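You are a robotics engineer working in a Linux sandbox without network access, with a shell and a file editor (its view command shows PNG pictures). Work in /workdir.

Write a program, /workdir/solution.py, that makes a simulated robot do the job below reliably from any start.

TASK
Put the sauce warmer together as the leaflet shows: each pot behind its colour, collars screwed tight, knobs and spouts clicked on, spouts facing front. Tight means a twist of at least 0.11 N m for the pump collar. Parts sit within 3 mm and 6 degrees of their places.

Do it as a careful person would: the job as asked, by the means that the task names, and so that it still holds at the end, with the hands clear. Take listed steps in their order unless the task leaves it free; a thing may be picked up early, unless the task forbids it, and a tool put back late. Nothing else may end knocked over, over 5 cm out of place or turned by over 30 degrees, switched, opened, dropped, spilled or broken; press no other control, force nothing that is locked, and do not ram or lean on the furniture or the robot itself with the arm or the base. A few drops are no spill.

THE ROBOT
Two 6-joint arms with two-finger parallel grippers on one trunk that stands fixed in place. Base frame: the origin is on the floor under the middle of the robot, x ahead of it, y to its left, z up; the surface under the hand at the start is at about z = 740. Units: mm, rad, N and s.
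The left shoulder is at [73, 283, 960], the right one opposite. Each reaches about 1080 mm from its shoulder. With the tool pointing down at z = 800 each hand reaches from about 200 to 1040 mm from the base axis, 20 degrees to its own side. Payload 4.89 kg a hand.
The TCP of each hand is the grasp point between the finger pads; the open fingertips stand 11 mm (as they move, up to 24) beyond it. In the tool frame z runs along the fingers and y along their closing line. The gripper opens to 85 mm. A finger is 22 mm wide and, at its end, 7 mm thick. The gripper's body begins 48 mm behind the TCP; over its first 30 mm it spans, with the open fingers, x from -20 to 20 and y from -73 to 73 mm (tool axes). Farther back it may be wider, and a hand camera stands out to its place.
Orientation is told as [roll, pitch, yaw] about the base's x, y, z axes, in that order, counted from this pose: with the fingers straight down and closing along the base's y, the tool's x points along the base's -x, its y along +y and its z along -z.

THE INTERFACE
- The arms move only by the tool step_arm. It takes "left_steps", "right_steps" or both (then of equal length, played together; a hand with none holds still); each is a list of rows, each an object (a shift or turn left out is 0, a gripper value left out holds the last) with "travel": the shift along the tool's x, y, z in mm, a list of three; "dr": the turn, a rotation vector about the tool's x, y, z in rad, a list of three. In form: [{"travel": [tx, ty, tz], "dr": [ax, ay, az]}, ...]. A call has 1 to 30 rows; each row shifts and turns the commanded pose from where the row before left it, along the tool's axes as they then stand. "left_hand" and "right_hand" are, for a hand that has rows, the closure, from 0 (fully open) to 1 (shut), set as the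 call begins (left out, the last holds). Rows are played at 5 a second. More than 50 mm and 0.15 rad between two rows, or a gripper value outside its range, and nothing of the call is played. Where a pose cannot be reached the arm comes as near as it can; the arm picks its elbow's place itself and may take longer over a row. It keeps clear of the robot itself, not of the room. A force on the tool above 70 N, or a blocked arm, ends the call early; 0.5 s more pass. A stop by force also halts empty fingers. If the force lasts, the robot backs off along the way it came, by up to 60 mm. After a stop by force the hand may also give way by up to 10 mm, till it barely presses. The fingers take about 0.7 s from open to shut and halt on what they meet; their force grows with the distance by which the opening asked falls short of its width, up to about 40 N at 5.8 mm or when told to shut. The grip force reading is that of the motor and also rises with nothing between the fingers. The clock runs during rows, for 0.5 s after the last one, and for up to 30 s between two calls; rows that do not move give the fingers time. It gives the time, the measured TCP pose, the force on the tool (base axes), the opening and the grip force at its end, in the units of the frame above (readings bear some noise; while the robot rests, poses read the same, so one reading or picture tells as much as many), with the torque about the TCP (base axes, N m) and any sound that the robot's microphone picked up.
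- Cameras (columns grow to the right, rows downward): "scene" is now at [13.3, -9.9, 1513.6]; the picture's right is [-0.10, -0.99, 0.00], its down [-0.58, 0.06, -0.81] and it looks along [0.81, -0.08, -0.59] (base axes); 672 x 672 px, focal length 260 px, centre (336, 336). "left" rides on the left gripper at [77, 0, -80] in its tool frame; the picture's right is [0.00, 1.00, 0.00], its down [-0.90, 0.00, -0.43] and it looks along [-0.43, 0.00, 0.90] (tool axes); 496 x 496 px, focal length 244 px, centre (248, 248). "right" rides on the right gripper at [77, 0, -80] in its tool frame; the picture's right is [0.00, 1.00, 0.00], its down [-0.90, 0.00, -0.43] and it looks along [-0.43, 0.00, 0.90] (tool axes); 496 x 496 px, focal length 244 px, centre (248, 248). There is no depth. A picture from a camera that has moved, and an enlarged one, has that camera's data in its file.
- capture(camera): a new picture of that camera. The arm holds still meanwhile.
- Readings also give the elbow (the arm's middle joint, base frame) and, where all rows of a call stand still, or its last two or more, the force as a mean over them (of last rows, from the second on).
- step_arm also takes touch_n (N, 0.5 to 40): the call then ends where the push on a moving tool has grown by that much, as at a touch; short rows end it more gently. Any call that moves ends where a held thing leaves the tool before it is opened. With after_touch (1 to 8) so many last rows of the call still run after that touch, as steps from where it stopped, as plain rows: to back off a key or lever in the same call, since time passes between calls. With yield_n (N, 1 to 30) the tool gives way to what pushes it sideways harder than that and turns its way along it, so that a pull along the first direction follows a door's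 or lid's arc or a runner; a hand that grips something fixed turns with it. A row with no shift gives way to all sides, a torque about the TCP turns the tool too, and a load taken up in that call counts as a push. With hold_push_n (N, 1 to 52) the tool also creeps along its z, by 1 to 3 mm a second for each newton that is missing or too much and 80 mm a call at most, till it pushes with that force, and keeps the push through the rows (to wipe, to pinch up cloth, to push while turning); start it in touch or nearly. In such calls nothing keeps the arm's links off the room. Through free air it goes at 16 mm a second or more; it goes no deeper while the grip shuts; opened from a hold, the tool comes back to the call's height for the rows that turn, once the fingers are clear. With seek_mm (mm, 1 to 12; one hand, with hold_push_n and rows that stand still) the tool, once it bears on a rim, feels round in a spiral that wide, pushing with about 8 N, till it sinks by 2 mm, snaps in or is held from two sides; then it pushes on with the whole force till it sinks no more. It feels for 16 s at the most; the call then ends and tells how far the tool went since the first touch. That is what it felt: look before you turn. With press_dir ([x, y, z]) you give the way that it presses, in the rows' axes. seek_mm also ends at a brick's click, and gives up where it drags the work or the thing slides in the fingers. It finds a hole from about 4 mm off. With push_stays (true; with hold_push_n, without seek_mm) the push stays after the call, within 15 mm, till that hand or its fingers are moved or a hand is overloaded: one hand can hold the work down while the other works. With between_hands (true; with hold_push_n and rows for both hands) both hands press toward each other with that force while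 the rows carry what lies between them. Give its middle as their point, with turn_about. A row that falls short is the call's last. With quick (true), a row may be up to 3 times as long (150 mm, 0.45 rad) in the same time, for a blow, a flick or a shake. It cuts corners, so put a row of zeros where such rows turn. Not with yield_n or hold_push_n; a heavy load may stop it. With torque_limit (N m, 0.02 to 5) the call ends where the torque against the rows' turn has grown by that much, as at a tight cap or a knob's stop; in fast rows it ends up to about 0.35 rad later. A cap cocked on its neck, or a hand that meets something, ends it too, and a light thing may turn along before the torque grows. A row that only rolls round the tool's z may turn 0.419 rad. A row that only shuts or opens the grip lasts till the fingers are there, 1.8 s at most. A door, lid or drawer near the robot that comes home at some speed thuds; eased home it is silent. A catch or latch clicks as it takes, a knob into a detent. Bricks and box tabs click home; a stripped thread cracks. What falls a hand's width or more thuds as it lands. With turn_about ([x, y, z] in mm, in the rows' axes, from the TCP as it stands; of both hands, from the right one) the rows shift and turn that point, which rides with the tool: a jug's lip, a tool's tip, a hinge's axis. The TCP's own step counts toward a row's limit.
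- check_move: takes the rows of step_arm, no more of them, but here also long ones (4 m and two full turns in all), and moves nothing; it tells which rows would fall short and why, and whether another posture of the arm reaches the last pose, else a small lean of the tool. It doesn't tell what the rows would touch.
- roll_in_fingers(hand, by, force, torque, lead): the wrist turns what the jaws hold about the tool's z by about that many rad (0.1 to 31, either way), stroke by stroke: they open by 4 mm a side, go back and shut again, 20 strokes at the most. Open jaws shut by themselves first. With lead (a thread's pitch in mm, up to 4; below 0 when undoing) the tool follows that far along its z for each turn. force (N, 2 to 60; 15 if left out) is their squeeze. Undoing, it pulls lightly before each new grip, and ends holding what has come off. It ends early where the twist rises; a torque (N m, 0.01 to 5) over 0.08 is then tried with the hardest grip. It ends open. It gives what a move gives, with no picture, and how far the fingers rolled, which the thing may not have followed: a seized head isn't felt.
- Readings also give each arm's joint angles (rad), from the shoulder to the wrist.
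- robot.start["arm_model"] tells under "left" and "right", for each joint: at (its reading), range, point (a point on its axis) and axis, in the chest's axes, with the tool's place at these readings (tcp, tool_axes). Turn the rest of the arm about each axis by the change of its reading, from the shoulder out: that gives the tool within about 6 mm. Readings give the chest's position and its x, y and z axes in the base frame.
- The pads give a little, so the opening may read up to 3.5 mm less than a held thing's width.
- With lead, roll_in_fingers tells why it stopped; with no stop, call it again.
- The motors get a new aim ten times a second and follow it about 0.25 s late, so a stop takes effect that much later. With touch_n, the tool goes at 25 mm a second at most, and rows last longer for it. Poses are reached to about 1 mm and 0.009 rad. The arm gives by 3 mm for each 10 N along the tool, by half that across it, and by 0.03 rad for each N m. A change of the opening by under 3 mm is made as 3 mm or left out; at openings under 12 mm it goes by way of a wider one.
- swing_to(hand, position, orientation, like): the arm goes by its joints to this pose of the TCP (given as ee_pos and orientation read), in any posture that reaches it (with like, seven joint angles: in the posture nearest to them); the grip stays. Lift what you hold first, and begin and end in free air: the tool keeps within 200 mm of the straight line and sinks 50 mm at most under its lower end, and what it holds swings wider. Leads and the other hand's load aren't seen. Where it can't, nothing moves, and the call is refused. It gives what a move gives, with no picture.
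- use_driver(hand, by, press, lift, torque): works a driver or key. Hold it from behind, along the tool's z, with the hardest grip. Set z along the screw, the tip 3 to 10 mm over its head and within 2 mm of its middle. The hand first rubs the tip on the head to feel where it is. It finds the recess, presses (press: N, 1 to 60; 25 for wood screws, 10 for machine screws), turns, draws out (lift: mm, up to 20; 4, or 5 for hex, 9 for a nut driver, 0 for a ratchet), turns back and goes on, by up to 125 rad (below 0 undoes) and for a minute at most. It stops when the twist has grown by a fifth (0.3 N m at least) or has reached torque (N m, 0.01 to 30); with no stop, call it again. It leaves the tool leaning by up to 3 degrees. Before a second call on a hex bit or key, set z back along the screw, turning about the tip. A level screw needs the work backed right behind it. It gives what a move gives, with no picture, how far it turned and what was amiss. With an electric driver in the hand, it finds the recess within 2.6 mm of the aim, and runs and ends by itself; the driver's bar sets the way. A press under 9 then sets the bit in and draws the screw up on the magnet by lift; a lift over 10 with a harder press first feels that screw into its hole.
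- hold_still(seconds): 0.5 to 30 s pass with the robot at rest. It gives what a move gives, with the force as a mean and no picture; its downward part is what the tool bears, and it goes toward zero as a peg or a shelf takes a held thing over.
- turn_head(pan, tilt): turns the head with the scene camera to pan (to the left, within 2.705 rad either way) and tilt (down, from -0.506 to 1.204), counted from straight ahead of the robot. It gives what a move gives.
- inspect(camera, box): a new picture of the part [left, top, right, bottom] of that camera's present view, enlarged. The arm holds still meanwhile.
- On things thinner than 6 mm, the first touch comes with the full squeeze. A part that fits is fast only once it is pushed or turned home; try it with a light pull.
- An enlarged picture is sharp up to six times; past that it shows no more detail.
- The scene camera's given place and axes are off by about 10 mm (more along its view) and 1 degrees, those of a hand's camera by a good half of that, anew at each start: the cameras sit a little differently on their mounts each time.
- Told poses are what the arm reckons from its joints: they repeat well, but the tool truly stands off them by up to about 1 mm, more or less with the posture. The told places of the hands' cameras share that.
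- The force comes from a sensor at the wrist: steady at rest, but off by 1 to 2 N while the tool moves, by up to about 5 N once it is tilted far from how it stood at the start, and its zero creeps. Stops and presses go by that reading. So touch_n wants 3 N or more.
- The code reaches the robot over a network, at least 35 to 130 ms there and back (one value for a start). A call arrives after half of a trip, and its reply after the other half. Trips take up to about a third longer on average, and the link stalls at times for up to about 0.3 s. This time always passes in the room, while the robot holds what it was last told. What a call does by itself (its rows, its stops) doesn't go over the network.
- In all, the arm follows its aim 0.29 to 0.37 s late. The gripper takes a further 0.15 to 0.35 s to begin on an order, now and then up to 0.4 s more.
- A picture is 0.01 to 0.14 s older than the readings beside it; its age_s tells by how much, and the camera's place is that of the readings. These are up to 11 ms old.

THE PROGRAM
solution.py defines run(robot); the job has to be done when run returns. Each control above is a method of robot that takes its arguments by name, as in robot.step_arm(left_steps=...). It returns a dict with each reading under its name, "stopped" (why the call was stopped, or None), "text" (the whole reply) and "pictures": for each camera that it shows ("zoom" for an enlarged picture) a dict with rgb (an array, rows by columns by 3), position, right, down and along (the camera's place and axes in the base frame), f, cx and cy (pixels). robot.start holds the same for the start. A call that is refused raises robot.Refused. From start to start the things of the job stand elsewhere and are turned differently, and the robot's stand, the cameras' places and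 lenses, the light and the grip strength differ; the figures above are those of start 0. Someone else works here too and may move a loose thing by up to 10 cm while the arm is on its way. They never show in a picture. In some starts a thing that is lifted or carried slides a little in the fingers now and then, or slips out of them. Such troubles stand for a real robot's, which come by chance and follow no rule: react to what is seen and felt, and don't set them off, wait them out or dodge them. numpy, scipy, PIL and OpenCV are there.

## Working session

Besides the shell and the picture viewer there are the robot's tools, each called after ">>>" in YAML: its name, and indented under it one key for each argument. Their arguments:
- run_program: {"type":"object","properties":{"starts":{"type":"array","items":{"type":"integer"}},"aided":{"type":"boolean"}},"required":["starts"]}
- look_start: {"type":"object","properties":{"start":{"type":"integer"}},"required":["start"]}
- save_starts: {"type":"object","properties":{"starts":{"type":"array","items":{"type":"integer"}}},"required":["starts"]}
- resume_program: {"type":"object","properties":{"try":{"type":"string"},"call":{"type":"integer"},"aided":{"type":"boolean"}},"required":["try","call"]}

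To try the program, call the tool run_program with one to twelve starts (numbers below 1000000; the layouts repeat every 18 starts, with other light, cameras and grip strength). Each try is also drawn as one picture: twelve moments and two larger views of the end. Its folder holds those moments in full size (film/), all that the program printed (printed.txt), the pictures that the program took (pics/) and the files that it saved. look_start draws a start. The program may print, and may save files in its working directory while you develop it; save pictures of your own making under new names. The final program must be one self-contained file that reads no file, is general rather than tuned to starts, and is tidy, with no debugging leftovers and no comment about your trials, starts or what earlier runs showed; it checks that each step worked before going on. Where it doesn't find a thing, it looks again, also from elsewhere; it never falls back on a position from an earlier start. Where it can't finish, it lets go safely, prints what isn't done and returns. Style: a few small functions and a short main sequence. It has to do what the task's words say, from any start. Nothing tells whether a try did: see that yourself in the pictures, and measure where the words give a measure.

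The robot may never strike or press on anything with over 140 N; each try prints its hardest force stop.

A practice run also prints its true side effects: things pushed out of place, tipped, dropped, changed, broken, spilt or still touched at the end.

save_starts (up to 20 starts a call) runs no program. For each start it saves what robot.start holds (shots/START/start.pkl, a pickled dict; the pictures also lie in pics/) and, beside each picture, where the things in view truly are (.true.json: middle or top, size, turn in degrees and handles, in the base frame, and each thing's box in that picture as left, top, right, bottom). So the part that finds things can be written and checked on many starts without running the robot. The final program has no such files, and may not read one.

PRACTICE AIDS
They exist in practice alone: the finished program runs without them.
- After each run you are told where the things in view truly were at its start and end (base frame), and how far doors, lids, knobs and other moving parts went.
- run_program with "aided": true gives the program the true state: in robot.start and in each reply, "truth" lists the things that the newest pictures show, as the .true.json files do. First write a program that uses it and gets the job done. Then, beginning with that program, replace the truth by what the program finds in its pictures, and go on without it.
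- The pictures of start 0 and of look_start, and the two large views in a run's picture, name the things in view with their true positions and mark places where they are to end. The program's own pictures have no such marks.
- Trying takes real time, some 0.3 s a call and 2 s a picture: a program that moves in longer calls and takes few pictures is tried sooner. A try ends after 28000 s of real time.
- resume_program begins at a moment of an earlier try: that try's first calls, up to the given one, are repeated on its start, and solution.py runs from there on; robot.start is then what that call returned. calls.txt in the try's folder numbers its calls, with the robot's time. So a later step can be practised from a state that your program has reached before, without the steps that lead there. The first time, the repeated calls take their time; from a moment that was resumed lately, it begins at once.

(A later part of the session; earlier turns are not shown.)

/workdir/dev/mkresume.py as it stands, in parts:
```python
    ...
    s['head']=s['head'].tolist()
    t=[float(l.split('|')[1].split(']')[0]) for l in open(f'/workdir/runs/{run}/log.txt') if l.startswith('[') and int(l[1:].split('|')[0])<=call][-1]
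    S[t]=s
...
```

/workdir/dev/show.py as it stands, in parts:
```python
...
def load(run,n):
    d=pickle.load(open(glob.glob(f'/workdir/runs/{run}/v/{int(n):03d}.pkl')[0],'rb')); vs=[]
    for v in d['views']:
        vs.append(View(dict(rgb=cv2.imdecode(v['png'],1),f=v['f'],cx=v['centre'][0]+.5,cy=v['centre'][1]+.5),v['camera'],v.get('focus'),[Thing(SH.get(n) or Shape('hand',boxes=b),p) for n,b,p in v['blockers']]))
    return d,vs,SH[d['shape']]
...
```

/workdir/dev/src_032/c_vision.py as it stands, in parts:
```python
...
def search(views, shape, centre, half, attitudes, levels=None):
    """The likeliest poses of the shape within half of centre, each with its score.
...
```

View /workdir/runs/033_start118/film.png

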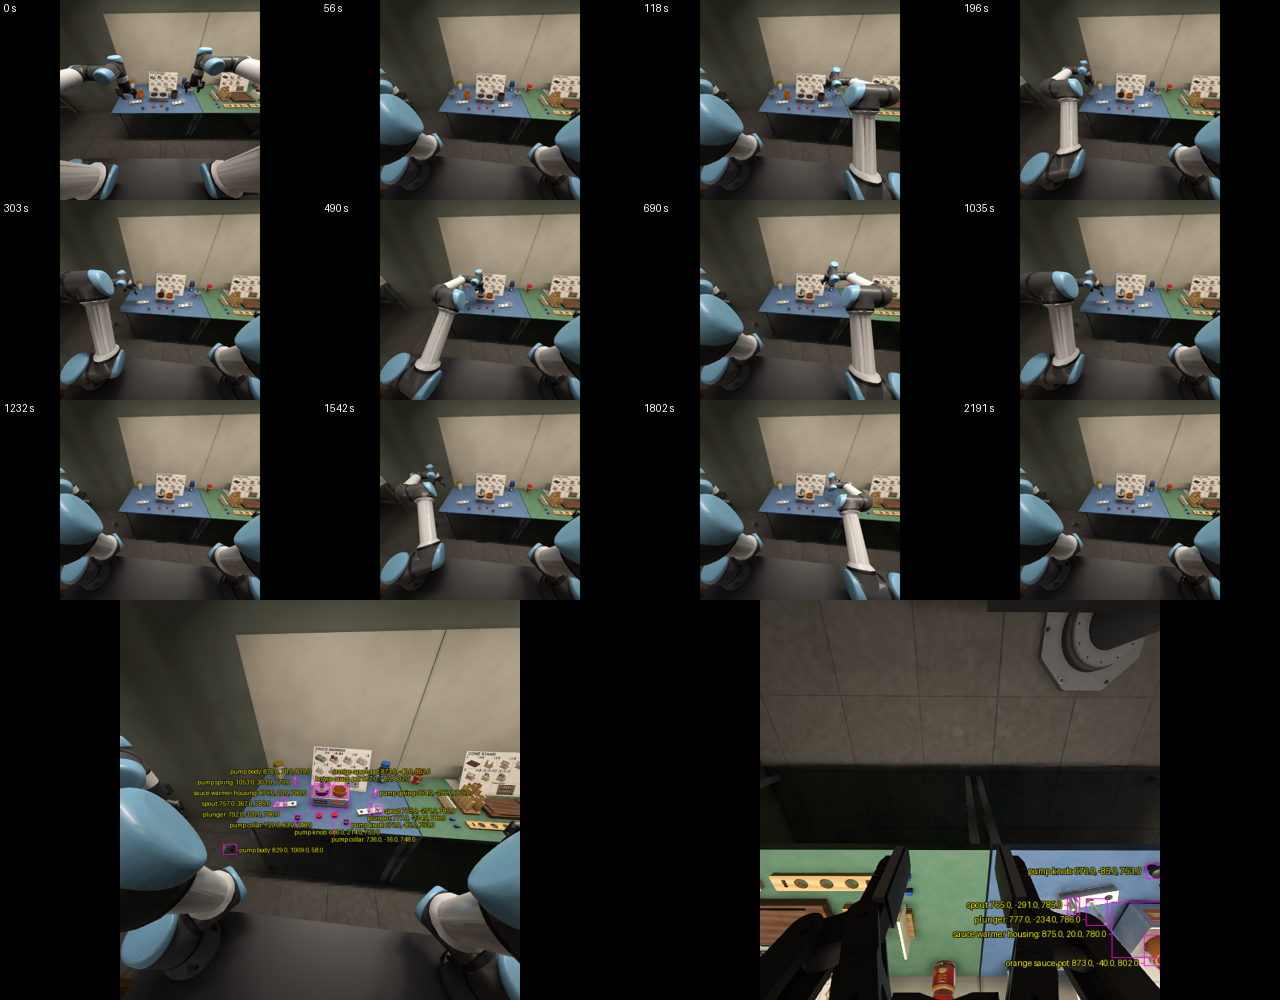

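```bash
cd /workdir; sed -n 84,106p runs/033_start118/calls.txt; ls runs/033_start118/pics | sed -n 70,110p | tr '\n' ' '; echo; grep -h "left the tool" runs/0[23]*/log.txt | wc -l; for f in runs/0{1,2,3}*/log.txt; do grep -H -B3 "left the tool" $f | grep -v "DROP" | sed -e 's/runs\///' -e 's/\/log.txt//' -e 's/, /,/g' | cut -c1-170 | awk '/left the tool/{print prev; print} {prev=$0}'; done | grep -v "hand=0\.[0-9]* .*left the tool" | head -80
```

```text
84 176.4 s step_arm
85 177.6 s step_arm
86 183.5 s step_arm
87 185.6 s step_arm
88 186.9 s step_arm
89 188.6 s step_arm
90 188.7 s inspect
91 196.4 s step_arm
92 196.5 s inspect
93 201.2 s step_arm
94 203.7 s step_arm
95 203.8 s inspect
96 205.4 s step_arm
97 205.5 s inspect
98 206.8 s step_arm
99 210.1 s step_arm
100 211.4 s step_arm
101 212.9 s step_arm
102 214.2 s step_arm
103 215.7 s step_arm
104 217.4 s step_arm
105 222.0 s step_arm
106 222.1 s inspect
075_zoom.png 076_zoom.json 076_zoom.png 085_zoom.json 085_zoom.png 091_zoom.json 091_zoom.png 093_zoom.json 093_zoom.png 100_zoom.json 100_zoom.png 101_zoom.json 101_zoom.png 102_zoom.json 102_zoom.png 110_zoom.json 110_zoom.png 113_zoom.json 113_zoom.png 116_zoom.json 116_zoom.png 118_zoom.json 118_zoom.png 129_zoom.json 129_zoom.png 130_zoom.json 130_zoom.png 131_zoom.json 131_zoom.png 132_zoom.json 132_zoom.png 133_zoom.json 133_zoom.png 134_zoom.json 134_zoom.png 135_zoom.json 135_zoom.png 136_zoom.json 136_zoom.png 137_zoom.json 137_zoom.png 
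18
014_start4-[161|335]    . r 4 [905.9,-411.8,847.0] F [0.0,0.5,-0.4] M -0.04 w 18.3 
014_start4:[162|336]    . r 19 [906.0,-411.9,949.2] F [0.1,0.0,-0.3] M -0.03 w 0.0 stopped in row 4 (right hand): the held thing left the tool
014_start4-[448|931]    . r 1 hand=1.0 [784.0,-305.4,794.6] F [0.4,-0.2,0.2] M 0.01 w 17.9 
014_start4:[449|933]    . r 4 [784.8,-304.0,824.1] F [0.6,0.1,0.0] M -0.02 w 0.0 stopped in row 4 (right hand): the held thing left the tool
021_start12-[70|138]    . l 4 [898.3,251.3,871.4] F [1.0,0.2,0.3] M -0.02 w 5.1 
021_start12:[71|140]    . l 16 [891.6,196.0,976.3] F [0.8,0.2,1.7] M -0.03 w 0.0 heard: thud; stopped in row 6 (left hand): the held thing left the tool
021_start12-[682|1348]    . r 1 hand=1.0 [796.5,-260.1,815.1] F [0.2,-0.3,0.3] M 0.02 w 8.9 
021_start12:[683|1349]    . r 4 [796.6,-260.4,845.3] F [0.3,0.0,-0.5] M 0.0 w 0.0 stopped in row 4 (right hand): the held thing left the tool
021_start12-[775|1605]    . l 5 [845.3,-28.6,1069.5] F [0.5,-0.7,2.1] M -0.08 w 54.0 
021_start12:[776|1606]    . r 5 [810.9,-216.6,970.7] F [0.7,-0.9,0.8] M 0.02 w 0.0 heard: thud; stopped in row 5 (right hand): the held thing left the tool
021_start13-[88|192]    . l 1 hand=1.0 [957.8,365.7,868.4] F [0.6,0.6,0.2] M 0.0 w 28.0 
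021_start13:[89|194]    . l 4 [958.0,365.4,898.3] F [0.2,1.3,0.4] M -0.05 w 0.0 stopped in row 4 (left hand): the held thing left the tool
021_start13-[136|286]    . l 1 hand=1.0 [955.6,355.9,867.3] F [0.3,1.5,-0.3] M 0.01 w 27.5 
021_start13:[137|288]    . l 4 [955.4,356.2,897.2] F [0.7,1.6,-1.0] M -0.04 w 0.0 stopped in row 4 (left hand): the held thing left the tool
021_start13-[389|763] > set_down 
021_start13:[390|764]    . r 25 [758.7,-307.1,940.2] F [0.4,0.3,-0.4] M 0.04 w 0.0 stopped in row 5 (right hand): the held thing left the tool
022_start11-[118|225]    . r 1 hand=1.0 [742.2,-189.7,813.8] F [-0.5,0.1,-0.2] M 0.0 w 9.2 
022_start11:[119|227]    . r 4 [741.9,-189.8,843.1] F [-0.5,-0.2,0.0] M 0.01 w 0.0 stopped in row 4 (right hand): the held thing left the tool
023_start27-[73|137]    . l 2 [866.3,-44.1,927.7] F [0.2,0.3,-0.1] M 0.01 w 5.2 
023_start27:[74|140]    . l 27 touch=4 [867.2,-44.4,891.4] F [0.4,0.4,0.4] M 0.01 w 0.0 stopped in row 13 (left hand): the held thing left the tool
023_start28-[161|292]    . l 4 [882.5,480.9,896.7] F [-0.3,0.1,-2.9] M -0.01 w 27.2 
023_start28:[162|294]    . l 18 [881.4,441.3,1004.7] F [-0.3,0.0,-0.1] M 0.0 w 0.0 heard: thud; stopped in row 6 (left hand): the held thing left the tool
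023_start28-[832|1758]    . r 4 [784.7,-276.4,844.3] F [1.5,-0.1,-0.6] M -0.01 w 8.8 
023_start28:[833|1760]    . r 14 [788.9,-260.3,929.7] F [1.3,-0.3,-0.1] M 0.0 w 0.0 stopped in row 5 (right hand): the held thing left the tool
023_start29-[307|609]    . r 1 hand=1.0 [937.5,-282.8,867.3] F [-0.5,-0.8,1.0] M 0.08 w 26.9 
023_start29:[308|611]    . r 4 [937.2,-283.2,897.6] F [-0.2,-0.7,0.3] M 0.03 w 0.0 stopped in row 4 (right hand): the held thing left the tool
023_start29-[794|1563]    . l 1 hand=1.0 [790.4,444.1,813.4] F [-0.4,1.7,1.0] M 0.01 w 8.9 
023_start29:[795|1564]    . l 4 [789.9,444.1,843.2] F [-0.4,1.7,0.1] M -0.02 w 0.0 stopped in row 4 (left hand): the held thing left the tool
023_start31-[123|239]    . r 4 [894.6,-397.6,896.5] F [-0.4,-0.4,-2.8] M -0.02 w 26.7 
023_start31:[124|241]    . r 28 [893.7,-393.6,1001.9] F [-0.1,-0.5,1.0] M -0.01 w 0.0 stopped in row 5 (right hand): the held thing left the tool
024_start36-[748|1342]    . l 1 hand=1.0 [731.3,345.6,812.3] F [0.1,-0.4,0.4] M 0.03 w 8.8 
024_start36:[749|1344]    . l 4 [731.2,345.6,842.5] F [0.2,-0.4,-0.7] M 0.0 w 0.0 stopped in row 4 (left hand): the held thing left the tool
030_start46-[119|228]    . l 1 hand=1.0 [881.9,481.0,866.9] F [0.2,-1.0,0.1] M 0.0 w 26.6 
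030_start46:[120|229]    . l 4 [881.7,481.2,897.1] F [0.6,0.3,0.0] M -0.05 w 0.0 stopped in row 4 (left hand): the held thing left the tool
030_start47-[114|223]    . r 4 [937.9,-282.5,897.4] F [0.3,0.1,-4.0] M 0.0 w 27.2 
030_start47:[115|224]    . r 17 [937.6,-282.5,1002.7] F [0.0,-0.6,-0.5] M 0.03 w 0.0 stopped in row 4 (right hand): the held thing left the tool
031_start46-[480|1022]    . l 1 hand=1.0 [783.6,377.5,812.0] F [0.3,-0.3,0.2] M -0.02 w 9.2 
031_start46:[481|1023]    . l 4 [783.2,377.8,841.9] F [0.0,-0.4,-0.4] M -0.05 w 0.0 stopped in row 4 (left hand): the held thing left the tool
032_start54-[410|847]    . l 1 hand=1.0 [730.3,344.4,813.7] F [-0.3,-0.9,-0.7] M 0.03 w 8.8 
032_start54:[411|849]    . l 4 [730.3,344.3,844.0] F [0.3,-0.7,-1.2] M 0.0 w 0.0 stopped in row 4 (left hand): the held thing left the tool
```

```bash
cd /workdir; python3 - <<'EOF'
from PIL import Image, ImageDraw
import glob,json
fs=sorted(glob.glob('runs/033_start118/pics/*_zoom.png'))
sel=[f for f in fs if 110<=int(f.split('/')[-1][:3])<=175]
print([f.split('/')[-1][:3] for f in sel])
for f in sel[:40]:
    j=json.load(open(f[:-4]+'.json')); print(f.split('/')[-1][:3], [round(x) for x in j['position']], round(j['f']), end=' | ')
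EOF
```

```text
['110', '113', '116', '118', '129', '130', '131', '132', '133', '134', '135', '136', '137', '138', '139', '140', '141', '142', '143', '144', '145', '146', '147', '148', '149', '150', '153', '155', '157', '160', '162', '164', '167', '169', '171', '174']
110 [763, -20, 958] 614 | 113 [815, 473, 1030] 909 | 116 [790, 481, 1019] 746 | 118 [789, 482, 959] 573 | 129 [9, 10, 1504] 1286 | 130 [9, 10, 1504] 2727 | 131 [9, 10, 1504] 2727 | 132 [9, 10, 1504] 2727 | 133 [9, 10, 1504] 2727 | 134 [9, 10, 1504] 2727 | 135 [9, 10, 1504] 2727 | 136 [9, 10, 1504] 2727 | 137 [9, 10, 1504] 2727 | 138 [9, 10, 1504] 2727 | 139 [9, 10, 1504] 2727 | 140 [9, 10, 1504] 2727 | 141 [9, 10, 1504] 2727 | 142 [9, 10, 1504] 2727 | 143 [9, 10, 1504] 1394 | 144 [9, 10, 1504] 1661 | 145 [9, 10, 1504] 1588 | 146 [9, 10, 1504] 1343 | 147 [9, 10, 1504] 1791 | 148 [9, 10, 1504] 2076 | 149 [9, 10, 1504] 2008 | 150 [9, 10, 1504] 1740 | 153 [784, 588, 968] 489 | 155 [802, 472, 1004] 570 | 157 [803, 357, 970] 498 | 160 [738, 384, 970] 512 | 162 [722, 271, 1004] 554 | 164 [689, 159, 969] 493 | 167 [876, 670, 969] 493 | 169 [871, 552, 989] 554 | 171 [916, 443, 970] 504 | 174 [735, 462, 969] 498 | 
```

```bash
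cd /workdir; python3 - <<'EOF'
from PIL import Image, ImageDraw
L=[('033_start118',n) for n in ('118','129','130','145','146','149','150','155')]
import glob
fs=sorted(glob.glob('runs/030_start46/pics/*_zoom.png'))[-8:]
ims=[f'runs/{r}/pics/{n}_zoom.png' for r,n in L]+[fs[2],fs[3],fs[6],fs[7]]
S=380; M=Image.new('RGB',(4*S,3*S))
for i,f in enumerate(ims):
    im=Image.open(f).resize((S,S)); ImageDraw.Draw(im).text((4,4),f[5:],fill='yellow'); M.paste(im,(i%4*S,i//4*S))
M.save('dev/m.png')
EOF
```

```text
(no output)
```

View /workdir/dev/m.png

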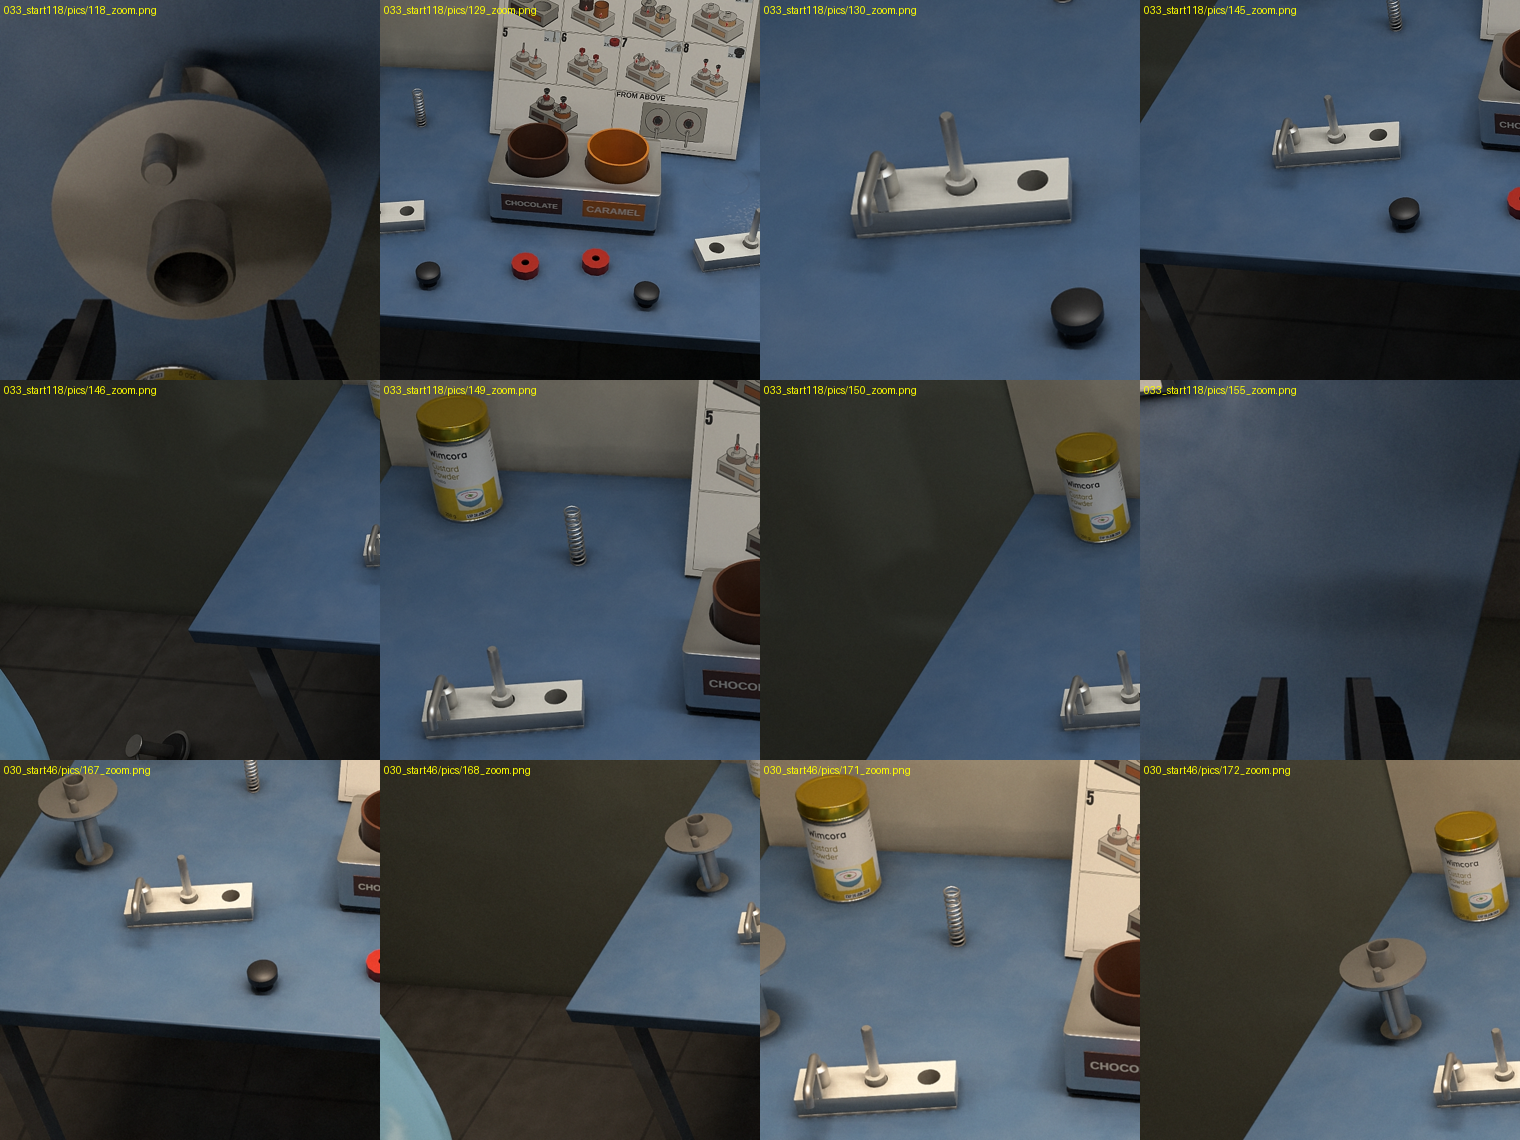

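```bash
cd /workdir; cat > /tmp/ph.py <<'EOF'
import sys,glob,json,numpy as np
for run in sys.argv[1:]:
    print('==',run); T=[float(l.split()[1]) for l in open(f'/workdir/runs/{run}/calls.txt') if 'inspect' in l]
    fs=sorted(glob.glob(f'/workdir/runs/{run}/pics/*_zoom.json'),key=lambda f:int(f.split('/')[-1].split('_')[0]))
    print(len(T),len(fs),' '.join(f"{f.split('/')[-1].split('_')[0]}:{t:.0f}({p[0]:.0f},{p[1]:.0f},{p[2]:.0f})" for t,f in zip(T,fs) for p in [json.load(open(f))['position']] if t>150 and p[0]>100))
EOF
python3 /tmp/ph.py 033_start114 033_start117 | cut -c1-6000
```

```text
== 033_start114
145 145 097:155(763,-39,1002) 100:160(676,-315,1046) 101:162(763,-39,1003) 102:162(676,-315,1046) 111:176(763,-39,964) 115:188(846,365,1005) 119:197(896,251,995) 121:199(896,250,934) 128:213(849,160,1046) 129:213(849,160,1046) 138:230(852,161,977) 140:234(776,80,1021) 144:239(774,30,999) 152:253(773,84,1021) 155:266(832,-361,1015) 159:273(882,-260,1009) 161:274(882,-258,948) 168:289(848,-182,1061) 169:289(848,-182,1061) 178:306(851,-182,991) 180:309(780,-107,1033) 183:314(780,-74,1000) 191:328(778,-111,1033) 194:332(788,-109,1000) 202:344(779,-109,1034) 207:358(670,159,967) 209:361(670,159,907) 215:374(769,85,1051) 216:374(769,85,1051) 226:398(579,78,967) 228:401(579,77,910) 235:414(775,-110,1051) 236:415(775,-110,1051) 246:438(667,279,986) 248:439(666,280,927) 255:452(770,86,1057) 257:457(769,-203,1164) 258:459(770,86,1057) 259:459(769,-203,1164) 267:472(769,85,1034) 271:484(646,-247,988) 273:486(647,-248,928) 280:497(776,-108,1058) 281:498(776,-108,1058) 289:511(775,-110,1033) 294:525(591,102,912) 296:527(591,102,853) 302:539(769,86,1038) 303:539(769,86,1038) 310:551(770,86,1020) 314:556(803,-38,1003) 323:573(774,63,1008) 334:596(802,-39,1002) 343:616(774,63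,1009) 354:639(803,-39,1003) 364:658(775,64,1009) 374:681(802,-40,1002) 384:700(774,63,1008) 394:723(803,-38,1002) 404:743(775,64,1008) 414:766(803,-39,1003) 424:786(775,64,1008) 435:808(803,-40,1002) 444:827(775,64,1009) 454:849(804,-39,1003) 464:870(775,63,1009) 474:892(804,-39,1003) 484:910(774,64,1008) 492:926(774,82,1023) 496:940(636,-85,914) 498:941(636,-86,854) 505:953(776,-110,1038) 506:953(776,-110,1038) 513:965(776,-108,1021) 516:970(872,-162,1015) 526:996(872,-163,1014) 537:1020(872,-163,1015) 547:1046(872,-165,1014) 558:1069(874,-164,1015) 568:1095(874,-164,1015) 579:1119(873,-165,1015) 589:1143(874,-164,1015) 598:1160(798,-127,1009) 607:1178(780,-111,1034) 610:1181(789,-110,1010) 617:1194(780,-110,1033) 621:1206(681,329,972) 623:1208(679,331,912) 629:1219(737,50,1027) 630:1219(737,50,1027) 640:1235(740,30,1033) 642:1238(759,74,1062) 646:1250(672,-298,982) 648:1252(672,-300,922) 654:1263(761,-104,1037) 655:1263(761,-104,1038) 664:1278(760,-85,1044) 666:1281(767,-108,1073) 670:1295(612,-62,922) 673:1297(613,-61,862) 679:1309(769,86,1041) 680:1310(769,86,1041) 688:1323(770,84,1049) 690:1326(760,73,1062) 694:1340(602,131,923) 696:1342(603,130,864) 702:1355(775,-108,1042) 703:1355(775,-108,1042) 712:1369(777,-109,1051) 714:1371(767,-108,1074)
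== 033_start117
142 142 101:159(781,7,959) 104:167(842,424,1015) 108:176(916,300,966) 110:178(918,301,907) 117:193(864,231,1020) 118:193(864,231,1020) 127:209(876,232,951) 130:214(793,133,1047) 133:218(790,134,1008) 141:230(794,132,1047) 145:242(862,-334,1002) 148:249(908,-222,968) 150:251(909,-222,908) 157:264(889,-137,1020) 158:264(889,-137,1020) 167:281(895,-136,948) 169:285(776,-69,1020) 173:290(794,5,989) 180:304(797,-63,1036) 185:319(619,95,979) 187:323(621,95,918) 194:334(775,129,1062) 195:335(775,129,1062) 205:357(627,-409,957) 207:360(626,-409,896) 214:374(796,-63,1040) 215:375(796,-63,1040) 225:398(760,342,998) 227:400(762,344,939) 234:412(776,130,1069) 235:412(776,130,1069) 243:425(775,131,1044) 248:437(663,-244,975) 250:439(661,-244,915) 257:451(797,-64,1046) 258:451(797,-64,1046) 265:463(797,-63,1022) 270:477(628,166,924) 272:479(628,166,864) 278:491(778,130,1048) 279:491(778,130,1048) 287:503(777,132,1032) 290:510(908,46,1023) 303:541(910,47,1023) 316:572(910,47,1023) 329:604(911,46,1022) 339:626(778,121,1009) 347:642(795,130,1046) 350:646(782,138,1009) 359:659(795,132,1047) 363:674(608,-108,901) 365:675(607,-108,842) 371:687(798,-64,1026) 372:687(798,-64,1026) 380:699(796,-64,1007) 383:703(881,-120,991) 392:721(814,-71,999) 403:743(881,-119,991) 412:760(815,-70,999) 423:782(881,-119,991) 432:799(815,-72,998) 443:821(882,-119,992) 452:838(815,-71,999) 463:860(881,-119,990) 472:876(815,-72,998) 482:899(881,-119,992) 492:917(814,-72,999) 502:940(881,-120,991) 512:956(814,-72,999) 522:979(880,-119,992) 531:996(815,-72,999) 542:1019(880,-119,991) 551:1036(815,-72,999) 562:1058(882,-119,991) 571:1075(815,-71,998) 581:1098(882,-118,992) 591:1115(815,-71,999) 601:1138(881,-119,991) 610:1154(816,-72,998) 618:1169(775,-75,1019) 621:1173(805,-55,999) 629:1186(776,-75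,1019) 633:1199(760,350,982) 635:1201(760,350,921) 641:1212(751,96,1036) 642:1212(751,96,1036) 651:1227(757,78,1044) 653:1230(757,128,1074) 658:1242(672,-295,963) 660:1244(672,-296,903) 666:1255(768,-59,1016) 667:1255(768,-59,1016) 675:1270(764,-42,1024) 677:1272(757,-77,1063) 681:1285(598,210,934) 683:1287(599,210,874) 689:1299(777,130,1052) 690:1299(777,130,1053) 699:1313(780,130,1061) 701:1315(758,128,1076) 704:1320(618,-63,910) 706:1322(617,-62,851) 712:1334(800,44,1030) 713:1334(800,44,1030) 721:1348(800,45,1037) 723:1350(762,36,1061)
```

```bash
cd /workdir; python3 - <<'EOF'
for run,a,b in (('033_start117',699,1175),('033_start114',551,930)):
    L=[l.split() for l in open(f'/workdir/runs/{run}/calls.txt') if l[0].isdigit()]
    T=[(int(l[0]),float(l[1]),l[3]) for l in L]
    s=''
    for p,q in zip(T,T[1:]):
        if a<q[1]<b: s+= f"\n{q[0]}: " if q[2]=='inspect' else f"{q[1]-p[1]:.1f} "
    print(run,s)
EOF
python3 - <<'EOF'
import glob,re
for f in sorted(glob.glob('/workdir/runs/03[0-2]_*/log.txt')):
    L=[l for l in open(f)]; out=[]
    for i,l in enumerate(L):
        if '> install collar' in l: out.append('|')
        if 'torque=0.23' in l or 'torque=0.09' in l or 'torque=0.08' in l:
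            m=float(re.search(r'M ([-\d.]+)',l)[1]); m0=float(re.search(r'M ([-\d.]+)',L[i-1])[1]); fz=re.search(r'F \[[^,]*,[^,]*, ([-\d.]+)',l)[1]
            row=re.search(r'stopped in row (\d+)',l)
            out.append(('T' if '0.23' in l.split('[')[1] else 'r')+(f"@{row[1]}" if row else '')+(f"({m-m0:.2f},{fz})" if '0.23' in l.split('[')[1] else ''))
    print(f.split('/')[-2],' '.join(out))
EOF
```

```text
033_start117 1.2 3.1 
339: 4.1 2.0 1.4 2.9 1.4 1.5 1.1 2.7 
348: 4.2 2.0 1.3 4.8 1.5 2.0 1.6 1.0 4.0 
358: 4.4 2.2 1.3 2.6 1.3 1.6 1.1 2.3 
367: 4.4 2.0 1.3 4.8 1.5 1.8 1.6 1.0 4.0 
377: 4.2 2.0 1.3 2.2 1.6 1.5 1.1 2.2 
386: 4.4 2.0 1.3 4.8 1.5 1.8 1.5 1.1 3.9 
396: 4.2 2.2 1.4 2.7 1.4 1.5 1.1 2.1 
405: 4.4 1.3 1.4 4.7 1.6 2.0 1.6 1.0 4.0 
415: 4.2 2.0 1.3 2.6 1.3 1.6 1.0 2.2 
424: 4.3 2.2 1.4 4.7 1.6 2.2 1.6 1.0 4.0 
434: 4.4 2.0 1.3 3.0 1.6 1.5 1.1 2.7 
443: 4.4 2.2 1.4 4.7 1.5 1.8 1.6 1.0 4.0 
453: 4.1 2.1 1.3 2.7 1.4 1.5 1.0 2.2 
462: 4.4 2.1 1.4 4.7 1.6 2.0 1.5 1.1 4.0 
472: 4.3 1.6 1.3 3.0 1.3 1.6 1.0 2.8 
481: 4.4 2.2 1.4 4.7 1.6 1.7 1.6 1.0 4.0 
491: 4.1 2.2 1.4 3.1 1.3 1.5 1.0 2.8 
500: 4.2 2.0 1.3 4.8 1.5 1.8 1.6 1.0 4.0 
510: 4.3 2.2 1.3 2.7 1.6 1.5 1.0 2.2 
519: 4.2 2.2 1.3 4.9 1.5 1.7 1.6 1.2 3.9 
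529: 4.4 2.2 1.3 2.6 1.4 1.5 1.0 2.4 
538: 4.3 2.3 1.3 4.7 1.6 1.8 1.6 1.0 3.9 
548: 4.2 2.2 1.3 2.2 1.8 1.5 1.1 2.1 
557: 4.2 2.2 1.4 2.0 1.3 1.6 2.0 
565: 1.9 2.1 
568: 
033_start114 1.2 3.9 
274: 4.4 2.2 1.4 2.8 1.4 1.6 1.0 2.2 
283: 4.2 2.3 1.3 4.8 1.5 1.4 1.5 1.1 4.6 
293: 4.1 2.3 1.3 5.3 1.4 1.5 1.1 2.6 
302: 4.4 2.0 1.4 4.7 1.6 1.8 1.5 1.1 4.7 
312: 4.4 2.0 1.3 4.2 1.5 1.6 1.0 2.6 
321: 4.2 2.2 1.3 4.8 1.4 1.8 1.5 1.1 4.6 
331: 4.4 2.4 1.4 4.0 1.3 1.6 1.0 3.2 
340: 4.4 2.0 1.3 4.8 1.6 1.3 1.6 1.0 4.6 
350: 4.4 2.0 1.3 5.0 1.6 1.6 1.0 3.0 
359: 4.3 2.0 1.4 4.8 1.5 1.4 1.6 1.0 4.6 
369: 4.4 2.2 1.4 5.1 1.3 1.6 1.0 2.8 
378: 4.4 1.5 1.4 4.7 1.5 1.6 1.6 1.0 4.6 
388: 4.2 2.0 1.4 4.5 1.3 1.6 1.3 2.8 
397: 4.3 1.6 1.4 4.7 1.6 1.3 1.6 1.0 4.6 
407: 4.3 2.0 1.4 5.3 1.4 1.5 1.1 2.9 
416: 4.4 2.0 1.3 4.8 1.5 1.4 1.6 1.4 4.5 
426: 4.4 2.2 1.4 1.5 1.6 1.5 1.1 3.2 
435: 4.3 2.2 1.4 3.5 1.3 1.6 1.7 
443: 2.4 
030_start42 | r r r r r r r r@10 T@7(-0.07,1.5) | r r r r r r r@14 T@13(-0.09,2.9)
030_start43 | r r r r r r r@28 T@10(-0.07,0.9) | r r r r r r r r@4 T@10(-0.02,1.2)
030_start44 | r r r r r r r@28 T@11(-0.04,0.9) | r r r r r r r@28 T@9(-0.02,2.3)
030_start45 | r r r r r r r@28 T@13(-0.02,1.2) | r r r T(0.00,16.8) r r r r r r T(0.22,15.5)
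030_start46 
030_start47 | | r r r r r r r@28 T@10(-0.09,1.3) | r r r r r r r@28 T@8(-0.07,1.0)
030_start48 | r r r r r r r@28 T@10(-0.07,0.7) | r T(-0.02,17.1) r r r r r r r T(-0.04,18.1) r@15 T@3(-0.06,3.0)
030_start49 | r r r r r r r r@5 T@8(-0.05,1.7) | r r r r r r r@16 T@4(-0.03,1.7)
030_start50 | | r r r r r r r@16 T@7(-0.06,-0.3) | r r r r r r r@28 T@9(-0.05,0.6)
030_start51 | r r r r r r r@28 T@11(-0.15,2.7) | r r r r@6 T(0.03,16.0) r r r r@10 T@8(-0.08,0.0)
030_start52 | r r r r r r r@28 T@11(-0.06,2.0) | r r r r r r r r r r@4 T@11(-0.09,1.6)
030_start53 | r r r r r r r@28 T@14(-0.04,1.8) | r r r r r r r@28 T@9(-0.06,0.2)
031_start44 | r r r r r r r@27 T@19(-0.03,0.8) | r r r r r r r@28 T@12(-0.04,1.5)
031_start46 | r r r r r r r r@10 T@8(-0.06,1.3) | r@9 T(0.03,16.2) r r r r r r r r@3 T@13(-0.05,2.0)
031_start49 | r r r r r r r r@4 T@3(-0.10,2.4) | r r r r r r r@18 T@7(-0.08,1.1)
031_start51 | r r r r r r r@28 T@14(-0.10,2.8) | r r r r r r r@15 T@10(0.01,-0.1)
032_start54 | r r r r r r r@28 T@8(-0.05,-1.0) | r r r r r r r r@4 T@4(-0.04,0.1)
032_start55 | r r r r r r r@28 T@9(-0.09,2.2) | r r r r r r r@28 T@17(-0.07,1.3)
032_start56 | r r r r r r r@27 T@12(-0.05,1.9) | r r r r r r r r@4 T(0.10,14.6) r@2 T@7(-0.03,1.7)
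032_start57 | r r r r r r r@28 T@9(-0.04,0.5) | r r r r r r r@28 T@10(-0.05,1.7)
032_start58 | r r r r r r r@27 T@11(-0.06,1.5) | r r r r r r r r@5 T@9(-0.09,2.3)
032_start59 | r r r r r r r@28 T@10(-0.05,1.6) | r r r r r r r r@5 T@6(0.00,1.4)
```

>>> run_program:
  starts: [120,121,122,123,124,125]

```text
start 120: the program ran to its end; ended at 1118 s after 538 calls; force stops 0; side effects: none; picture: runs/034_start120/film.png
truly, at the start (base frame, mm): sauce warmer housing middle [873.0, 32.0, 780.0], turned -77.0 degrees; brown sauce pot middle [923.0, -219.0, 790.0], turned -110.0 degrees; pump body middle [901.0, 483.0, 801.0], turned -5.0 degrees; pump spring middle [822.0, 443.0, 775.0], turned 161.0 degrees; plunger middle [809.0, 285.0, 786.0], turned -95.0 degrees; orange sauce pot middle [914.0, 292.0, 790.0], turned -120.0 degrees; pump body middle [790.0, -364.0, 801.0], turned 117.0 degrees; pump spring middle [669.0, 15.0, 775.0], turned 74.0 degrees; plunger middle [798.0, -208.0, 786.0], turned -84.0 degrees; pump collar middle [690.0, 83.0, 748.0], turned -73.0 degrees; spout middle [787.0, 338.0, 785.0], turned -95.0 degrees; pump knob middle [727.0, 215.0, 753.0], turned -67.0 degrees; pump collar middle [742.0, 21.0, 748.0], turned -91.0 degrees; spout middle [778.0, -262.0, 785.0], turned -84.0 degrees; pump knob middle [725.0, -112.0, 753.0], turned -145.0 degrees; draining block middle [809.0, 285.0, 768.0], turned -95.0 degrees
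truly, at the end (base frame, mm): sauce warmer housing middle [873.0, 32.0, 780.0], turned -77.0 degrees; brown sauce pot middle [861.0, 91.0, 802.0], turned -95.0 degrees; pump body middle [862.0, 90.0, 819.0], turned -77.0 degrees; pump spring middle [887.0, -24.0, 797.0], turned 142.0 degrees; plunger middle [862.0, 91.0, 874.0], turned -107.0 degrees; orange sauce pot middle [888.0, -26.0, 802.0], turned -141.0 degrees; pump body middle [887.0, -25.0, 819.0], turned -77.0 degrees; pump spring middle [862.0, 90.0, 797.0], turned 94.0 degrees; plunger middle [888.0, -25.0, 874.0], turned -62.0 degrees; pump collar middle [862.0, 90.0, 876.0], turned -60.0 degrees; spout middle [804.0, 77.0, 878.0], turned -77.0 degrees; pump knob middle [862.0, 91.0, 918.0], turned -69.0 degrees; pump collar middle [887.0, -25.0, 876.0], turned -92.0 degrees; spout middle [829.0, -38.0, 878.0], turned -77.0 degrees; pump knob middle [888.0, -25.0, 918.0], turned -132.0 degrees

start 121: the program ran to its end; ended at 1131 s after 551 calls; force stops 0; side effects: none; picture: runs/034_start121/film.png
truly, at the start (base frame, mm): sauce warmer housing middle [853.0, -23.0, 780.0], turned -73.0 degrees; brown sauce pot middle [880.0, -242.0, 790.0], turned -98.0 degrees; pump body middle [963.0, 365.0, 801.0], turned 14.0 degrees; pump spring middle [817.0, 366.0, 775.0], turned 132.0 degrees; plunger middle [714.0, 262.0, 786.0], turned -77.0 degrees; orange sauce pot middle [863.0, 208.0, 790.0], turned 10.0 degrees; pump body middle [893.0, -403.0, 801.0], turned 124.0 degrees; pump spring middle [627.0, -181.0, 775.0], turned -164.0 degrees; plunger middle [767.0, -306.0, 786.0], turned -96.0 degrees; pump collar middle [642.0, 0.0, 748.0], turned -104.0 degrees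; spout middle [677.0, 307.0, 785.0], turned -77.0 degrees; pump knob middle [639.0, 139.0, 753.0], turned -72.0 degrees; pump collar middle [667.0, -61.0, 748.0], turned 172.0 degrees; spout middle [735.0, -355.0, 785.0], turned -96.0 degrees; pump knob middle [678.0, -198.0, 753.0], turned -56.0 degrees; draining block middle [767.0, -306.0, 768.0], turned -96.0 degrees
truly, at the end (base frame, mm): sauce warmer housing middle [853.0, -23.0, 780.0], turned -73.0 degrees; brown sauce pot middle [836.0, 33.0, 802.0], turned -127.0 degrees; pump body middle [836.0, 32.0, 819.0], turned -73.0 degrees; pump spring middle [835.0, 32.0, 797.0], turned 91.0 degrees; plunger middle [836.0, 32.0, 874.0], turned -79.0 degrees; orange sauce pot middle [872.0, -80.0, 802.0], turned -21.0 degrees; pump body middle [873.0, -80.0, 819.0], turned -75.0 degrees; pump spring middle [873.0, -79.0, 797.0], turned -165.0 degrees; plunger middle [873.0, -80.0, 874.0], turned -74.0 degrees; pump collar middle [836.0, 32.0, 876.0], turned -86.0 degrees; spout middle [779.0, 14.0, 878.0], turned -73.0 degrees; pump knob middle [873.0, -80.0, 918.0], turned -72.0 degrees; pump collar middle [873.0, -80.0, 876.0], turned 158.0 degrees; spout middle [815.0, -96.0, 878.0], turned -74.0 degrees; pump knob middle [836.0, 32.0, 918.0], turned -38.0 degrees
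Trouble with the right knob: the fingers do not hold the knob.

start 122: the program ran to its end; ended at 1957 s after 829 calls; force stops 0; side effects: warmer pump on the floor; picture: runs/034_start122/film.png
truly, at the start (base frame, mm): sauce warmer housing middle [847.0, -24.0, 780.0], turned -90.0 degrees; brown sauce pot middle [887.0, -246.0, 790.0], turned -94.0 degrees; pump body middle [698.0, 430.0, 801.0], turned -119.0 degrees; pump spring middle [837.0, 351.0, 775.0], turned 122.0 degrees; plunger middle [768.0, 232.0, 786.0], turned -79.0 degrees; orange sauce pot middle [903.0, 225.0, 790.0], turned -71.0 degrees; pump body middle [882.0, -377.0, 801.0], turned 25.0 degrees; pump spring middle [738.0, -163.0, 775.0], turned -58.0 degrees; plunger middle [751.0, -313.0, 786.0], turned -99.0 degrees; pump collar middle [708.0, 20.0, 748.0], turned -74.0 degrees; spout middle [733.0, 278.0, 785.0], turned -79.0 degrees; pump knob middle [630.0, 137.0, 753.0], turned -36.0 degrees; pump collar middle [796.0, -187.0, 748.0], turned -89.0 degrees; spout middle [717.0, -360.0, 785.0], turned -99.0 degrees; pump knob middle [632.0, -133.0, 753.0], turned -67.0 degrees; draining block middle [768.0, 232.0, 768.0], turned -79.0 degrees
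truly, at the end (base frame, mm): sauce warmer housing middle [847.0, -24.0, 780.0], turned -90.0 degrees; brown sauce pot middle [848.0, 37.0, 802.0], turned -79.0 degrees; pump body middle [632.0, 897.0, 58.0], turned -21.0 degrees; pump spring middle [837.0, 351.0, 775.0], turned 122.0 degrees; plunger middle [765.0, 232.0, 786.0], turned -80.0 degrees; orange sauce pot middle [848.0, -84.0, 802.0], turned -155.0 degrees; pump body middle [848.0, 37.0, 819.0], turned -90.0 degrees; pump spring middle [738.0, -163.0, 775.0], turned -58.0 degrees; plunger middle [751.0, -313.0, 786.0], turned -99.0 degrees; pump collar middle [708.0, 20.0, 748.0], turned -74.0 degrees; spout middle [732.0, 278.0, 785.0], turned -79.0 degrees; pump knob middle [630.0, 137.0, 753.0], turned -36.0 degrees; pump collar middle [796.0, -187.0, 748.0], turned -89.0 degrees; spout middle [717.0, -360.0, 785.0], turned -99.0 degrees; pump knob middle [632.0, -133.0, 753.0], turned -67.0 degrees
Trouble with the right pot: the fingers do not hold the pot.
Trouble with the left pump body: the pump body is not where it was.
Trouble with the right pump body: a pump body is nowhere to be seen.
Trouble with the right pump body: a pump body is nowhere to be seen.
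Trouble with the right pump body: a pump body is nowhere to be seen.
Trouble with the right pump body: a pump body is nowhere to be seen.
Trouble with the right pump body: a pump body is nowhere to be seen.
Trouble with the right pump body: a pump body is nowhere to be seen.
Trouble with the right pump body: a pump body is nowhere to be seen.
Trouble with the right pump body: a pump body is nowhere to be seen.
Not done: the right pump body and all that follows.

start 123: the program ran to its end; ended at 993 s after 506 calls; force stops 0; side effects: none; picture: runs/034_start123/film.png
truly, at the start (base frame, mm): sauce warmer housing middle [894.0, 176.0, 780.0], turned -103.0 degrees; brown sauce pot middle [952.0, -42.0, 790.0], turned -97.0 degrees; pump body middle [957.0, 597.0, 801.0], turned 149.0 degrees; pump spring middle [674.0, 67.0, 775.0], turned -125.0 degrees; plunger middle [829.0, 422.0, 786.0], turned -97.0 degrees; orange sauce pot middle [935.0, 408.0, 790.0], turned -82.0 degrees; pump body middle [883.0, -247.0, 801.0], turned -41.0 degrees; pump spring middle [774.0, -188.0, 775.0], turned -130.0 degrees; plunger middle [843.0, -67.0, 786.0], turned -94.0 degrees; pump collar middle [745.0, 267.0, 748.0], turned 58.0 degrees; spout middle [809.0, 476.0, 785.0], turned -97.0 degrees; pump knob middle [663.0, 374.0, 753.0], turned -98.0 degrees; pump collar middle [701.0, 193.0, 748.0], turned 171.0 degrees; spout middle [813.0, -117.0, 785.0], turned -94.0 degrees; pump knob middle [767.0, 2.0, 753.0], turned -11.0 degrees; draining block middle [829.0, 422.0, 768.0], turned -97.0 degrees
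truly, at the end (base frame, mm): sauce warmer housing middle [894.0, 176.0, 780.0], turned -103.0 degrees; brown sauce pot middle [908.0, 234.0, 802.0], turned -94.0 degrees; pump body middle [909.0, 234.0, 819.0], turned -103.0 degrees; pump spring middle [908.0, 233.0, 797.0], turned -110.0 degrees; plunger middle [909.0, 234.0, 874.0], turned -103.0 degrees; orange sauce pot middle [882.0, 117.0, 802.0], turned -109.0 degrees; pump body middle [883.0, 116.0, 819.0], turned -102.0 degrees; plunger middle [883.0, 116.0, 874.0], turned -88.0 degrees; pump collar middle [883.0, 116.0, 876.0], turned 45.0 degrees; spout middle [824.0, 129.0, 878.0], turned -102.0 degrees; pump knob middle [883.0, 116.0, 918.0], turned -111.0 degrees; pump collar middle [909.0, 234.0, 876.0], turned 174.0 degrees; spout middle [850.0, 247.0, 878.0], turned -102.0 degrees; pump knob middle [909.0, 234.0, 918.0], turned -24.0 degrees

start 124: the program ran to its end; ended at 1355 s after 518 calls; force stops 0; side effects: none; picture: runs/034_start124/film.png
truly, at the start (base frame, mm): sauce warmer housing middle [872.0, 90.0, 780.0], turned -90.0 degrees; brown sauce pot middle [881.0, -105.0, 790.0], turned -78.0 degrees; pump body middle [968.0, 502.0, 801.0], turned -68.0 degrees; pump spring middle [895.0, 246.0, 775.0], turned -24.0 degrees; plunger middle [817.0, 329.0, 786.0], turned -95.0 degrees; orange sauce pot middle [922.0, 334.0, 790.0], turned -98.0 degrees; pump body middle [917.0, -270.0, 801.0], turned 34.0 degrees; pump spring middle [765.0, -296.0, 775.0], turned 41.0 degrees; plunger middle [753.0, -176.0, 786.0], turned -101.0 degrees; pump collar middle [705.0, 184.0, 748.0], turned 52.0 degrees; spout middle [796.0, 383.0, 785.0], turned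 -95.0 degrees; pump knob middle [722.0, 292.0, 753.0], turned 159.0 degrees; pump collar middle [734.0, 66.0, 748.0], turned -97.0 degrees; spout middle [718.0, -223.0, 785.0], turned -101.0 degrees; pump knob middle [688.0, 4.0, 753.0], turned -89.0 degrees; draining block middle [817.0, 329.0, 768.0], turned -95.0 degrees
truly, at the end (base frame, mm): sauce warmer housing middle [872.0, 90.0, 780.0], turned -90.0 degrees; brown sauce pot middle [872.0, 150.0, 802.0], turned -61.0 degrees; pump body middle [1068.0, 491.0, 777.0], turned 14.0 degrees; pump spring middle [895.0, 246.0, 775.0], turned -24.0 degrees; plunger middle [817.0, 329.0, 786.0], turned -95.0 degrees; orange sauce pot middle [872.0, 30.0, 802.0], turned -112.0 degrees; pump body middle [917.0, -270.0, 801.0], turned 34.0 degrees; pump spring middle [765.0, -296.0, 775.0], turned 41.0 degrees; plunger middle [753.0, -176.0, 786.0], turned -101.0 degrees; pump collar middle [705.0, 184.0, 748.0], turned 52.0 degrees; spout middle [796.0, 383.0, 785.0], turned -95.0 degrees; pump knob middle [722.0, 292.0, 753.0], turned 159.0 degrees; pump collar middle [734.0, 66.0, 748.0], turned -97.0 degrees; spout middle [718.0, -223.0, 785.0], turned -101.0 degrees; pump knob middle [688.0, 4.0, 753.0], turned -89.0 degrees
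Trouble with the left pump body: the fingers do not hold the pump body.
Trouble with the left pump body: the fingers do not hold the pump body.
Trouble with the left pump body: no hand can bring the pump body to its place.
Trouble with the left pump body: no hand can bring the pump body to its place.
Trouble with the left pump body: no hand can bring the pump body to its place.
Trouble with the left pump body: no hand can bring the pump body to its place.
Trouble with the left pump body: no hand can bring the pump body to its place.
Trouble with the left pump body: no hand can bring the pump body to its place.
Not done: the left pump body and all that follows.

start 125: the program ran to its end; ended at 1111 s after 542 calls; force stops 0; side effects: none; picture: runs/034_start125/film.png
truly, at the start (base frame, mm): sauce warmer housing middle [857.0, 148.0, 780.0], turned -94.0 degrees; brown sauce pot middle [889.0, -77.0, 790.0], turned -119.0 degrees; pump body middle [892.0, 563.0, 801.0], turned 60.0 degrees; pump spring middle [962.0, 88.0, 775.0], turned 148.0 degrees; plunger middle [841.0, 387.0, 786.0], turned -90.0 degrees; orange sauce pot middle [932.0, 355.0, 790.0], turned -90.0 degrees; pump body middle [936.0, -276.0, 801.0], turned -81.0 degrees; pump spring middle [1017.0, -78.0, 775.0], turned -44.0 degrees; plunger middle [764.0, -145.0, 786.0], turned -102.0 degrees; pump collar middle [691.0, 165.0, 748.0], turned -75.0 degrees; spout middle [816.0, 439.0, 785.0], turned -90.0 degrees; pump knob middle [718.0, 279.0, 753.0], turned -116.0 degrees; pump collar middle [690.0, 64.0, 748.0], turned -76.0 degrees; spout middle [728.0, -190.0, 785.0], turned -102.0 degrees; pump knob middle [689.0, -6.0, 753.0], turned -77.0 degrees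; draining block middle [764.0, -145.0, 768.0], turned -102.0 degrees
truly, at the end (base frame, mm): sauce warmer housing middle [857.0, 148.0, 780.0], turned -94.0 degrees; brown sauce pot middle [862.0, 208.0, 802.0], turned -110.0 degrees; pump body middle [863.0, 208.0, 819.0], turned -94.0 degrees; pump spring middle [853.0, 89.0, 797.0], turned -88.0 degrees; plunger middle [863.0, 209.0, 874.0], turned -109.0 degrees; orange sauce pot middle [854.0, 88.0, 802.0], turned -80.0 degrees; pump body middle [854.0, 88.0, 819.0], turned -94.0 degrees; plunger middle [854.0, 89.0, 874.0], turned -80.0 degrees; pump collar middle [863.0, 208.0, 876.0], turned -78.0 degrees; spout middle [795.0, 93.0, 878.0], turned -94.0 degrees; pump knob middle [863.0, 209.0, 918.0], turned -120.0 degrees; pump collar middle [854.0, 88.0, 876.0], turned -66.0 degrees; spout middle [804.0, 213.0, 878.0], turned -94.0 degrees; pump knob middle [854.0, 89.0, 918.0], turned -66.0 degrees
Trouble with the right pump body: the pump body is not where it was.
```

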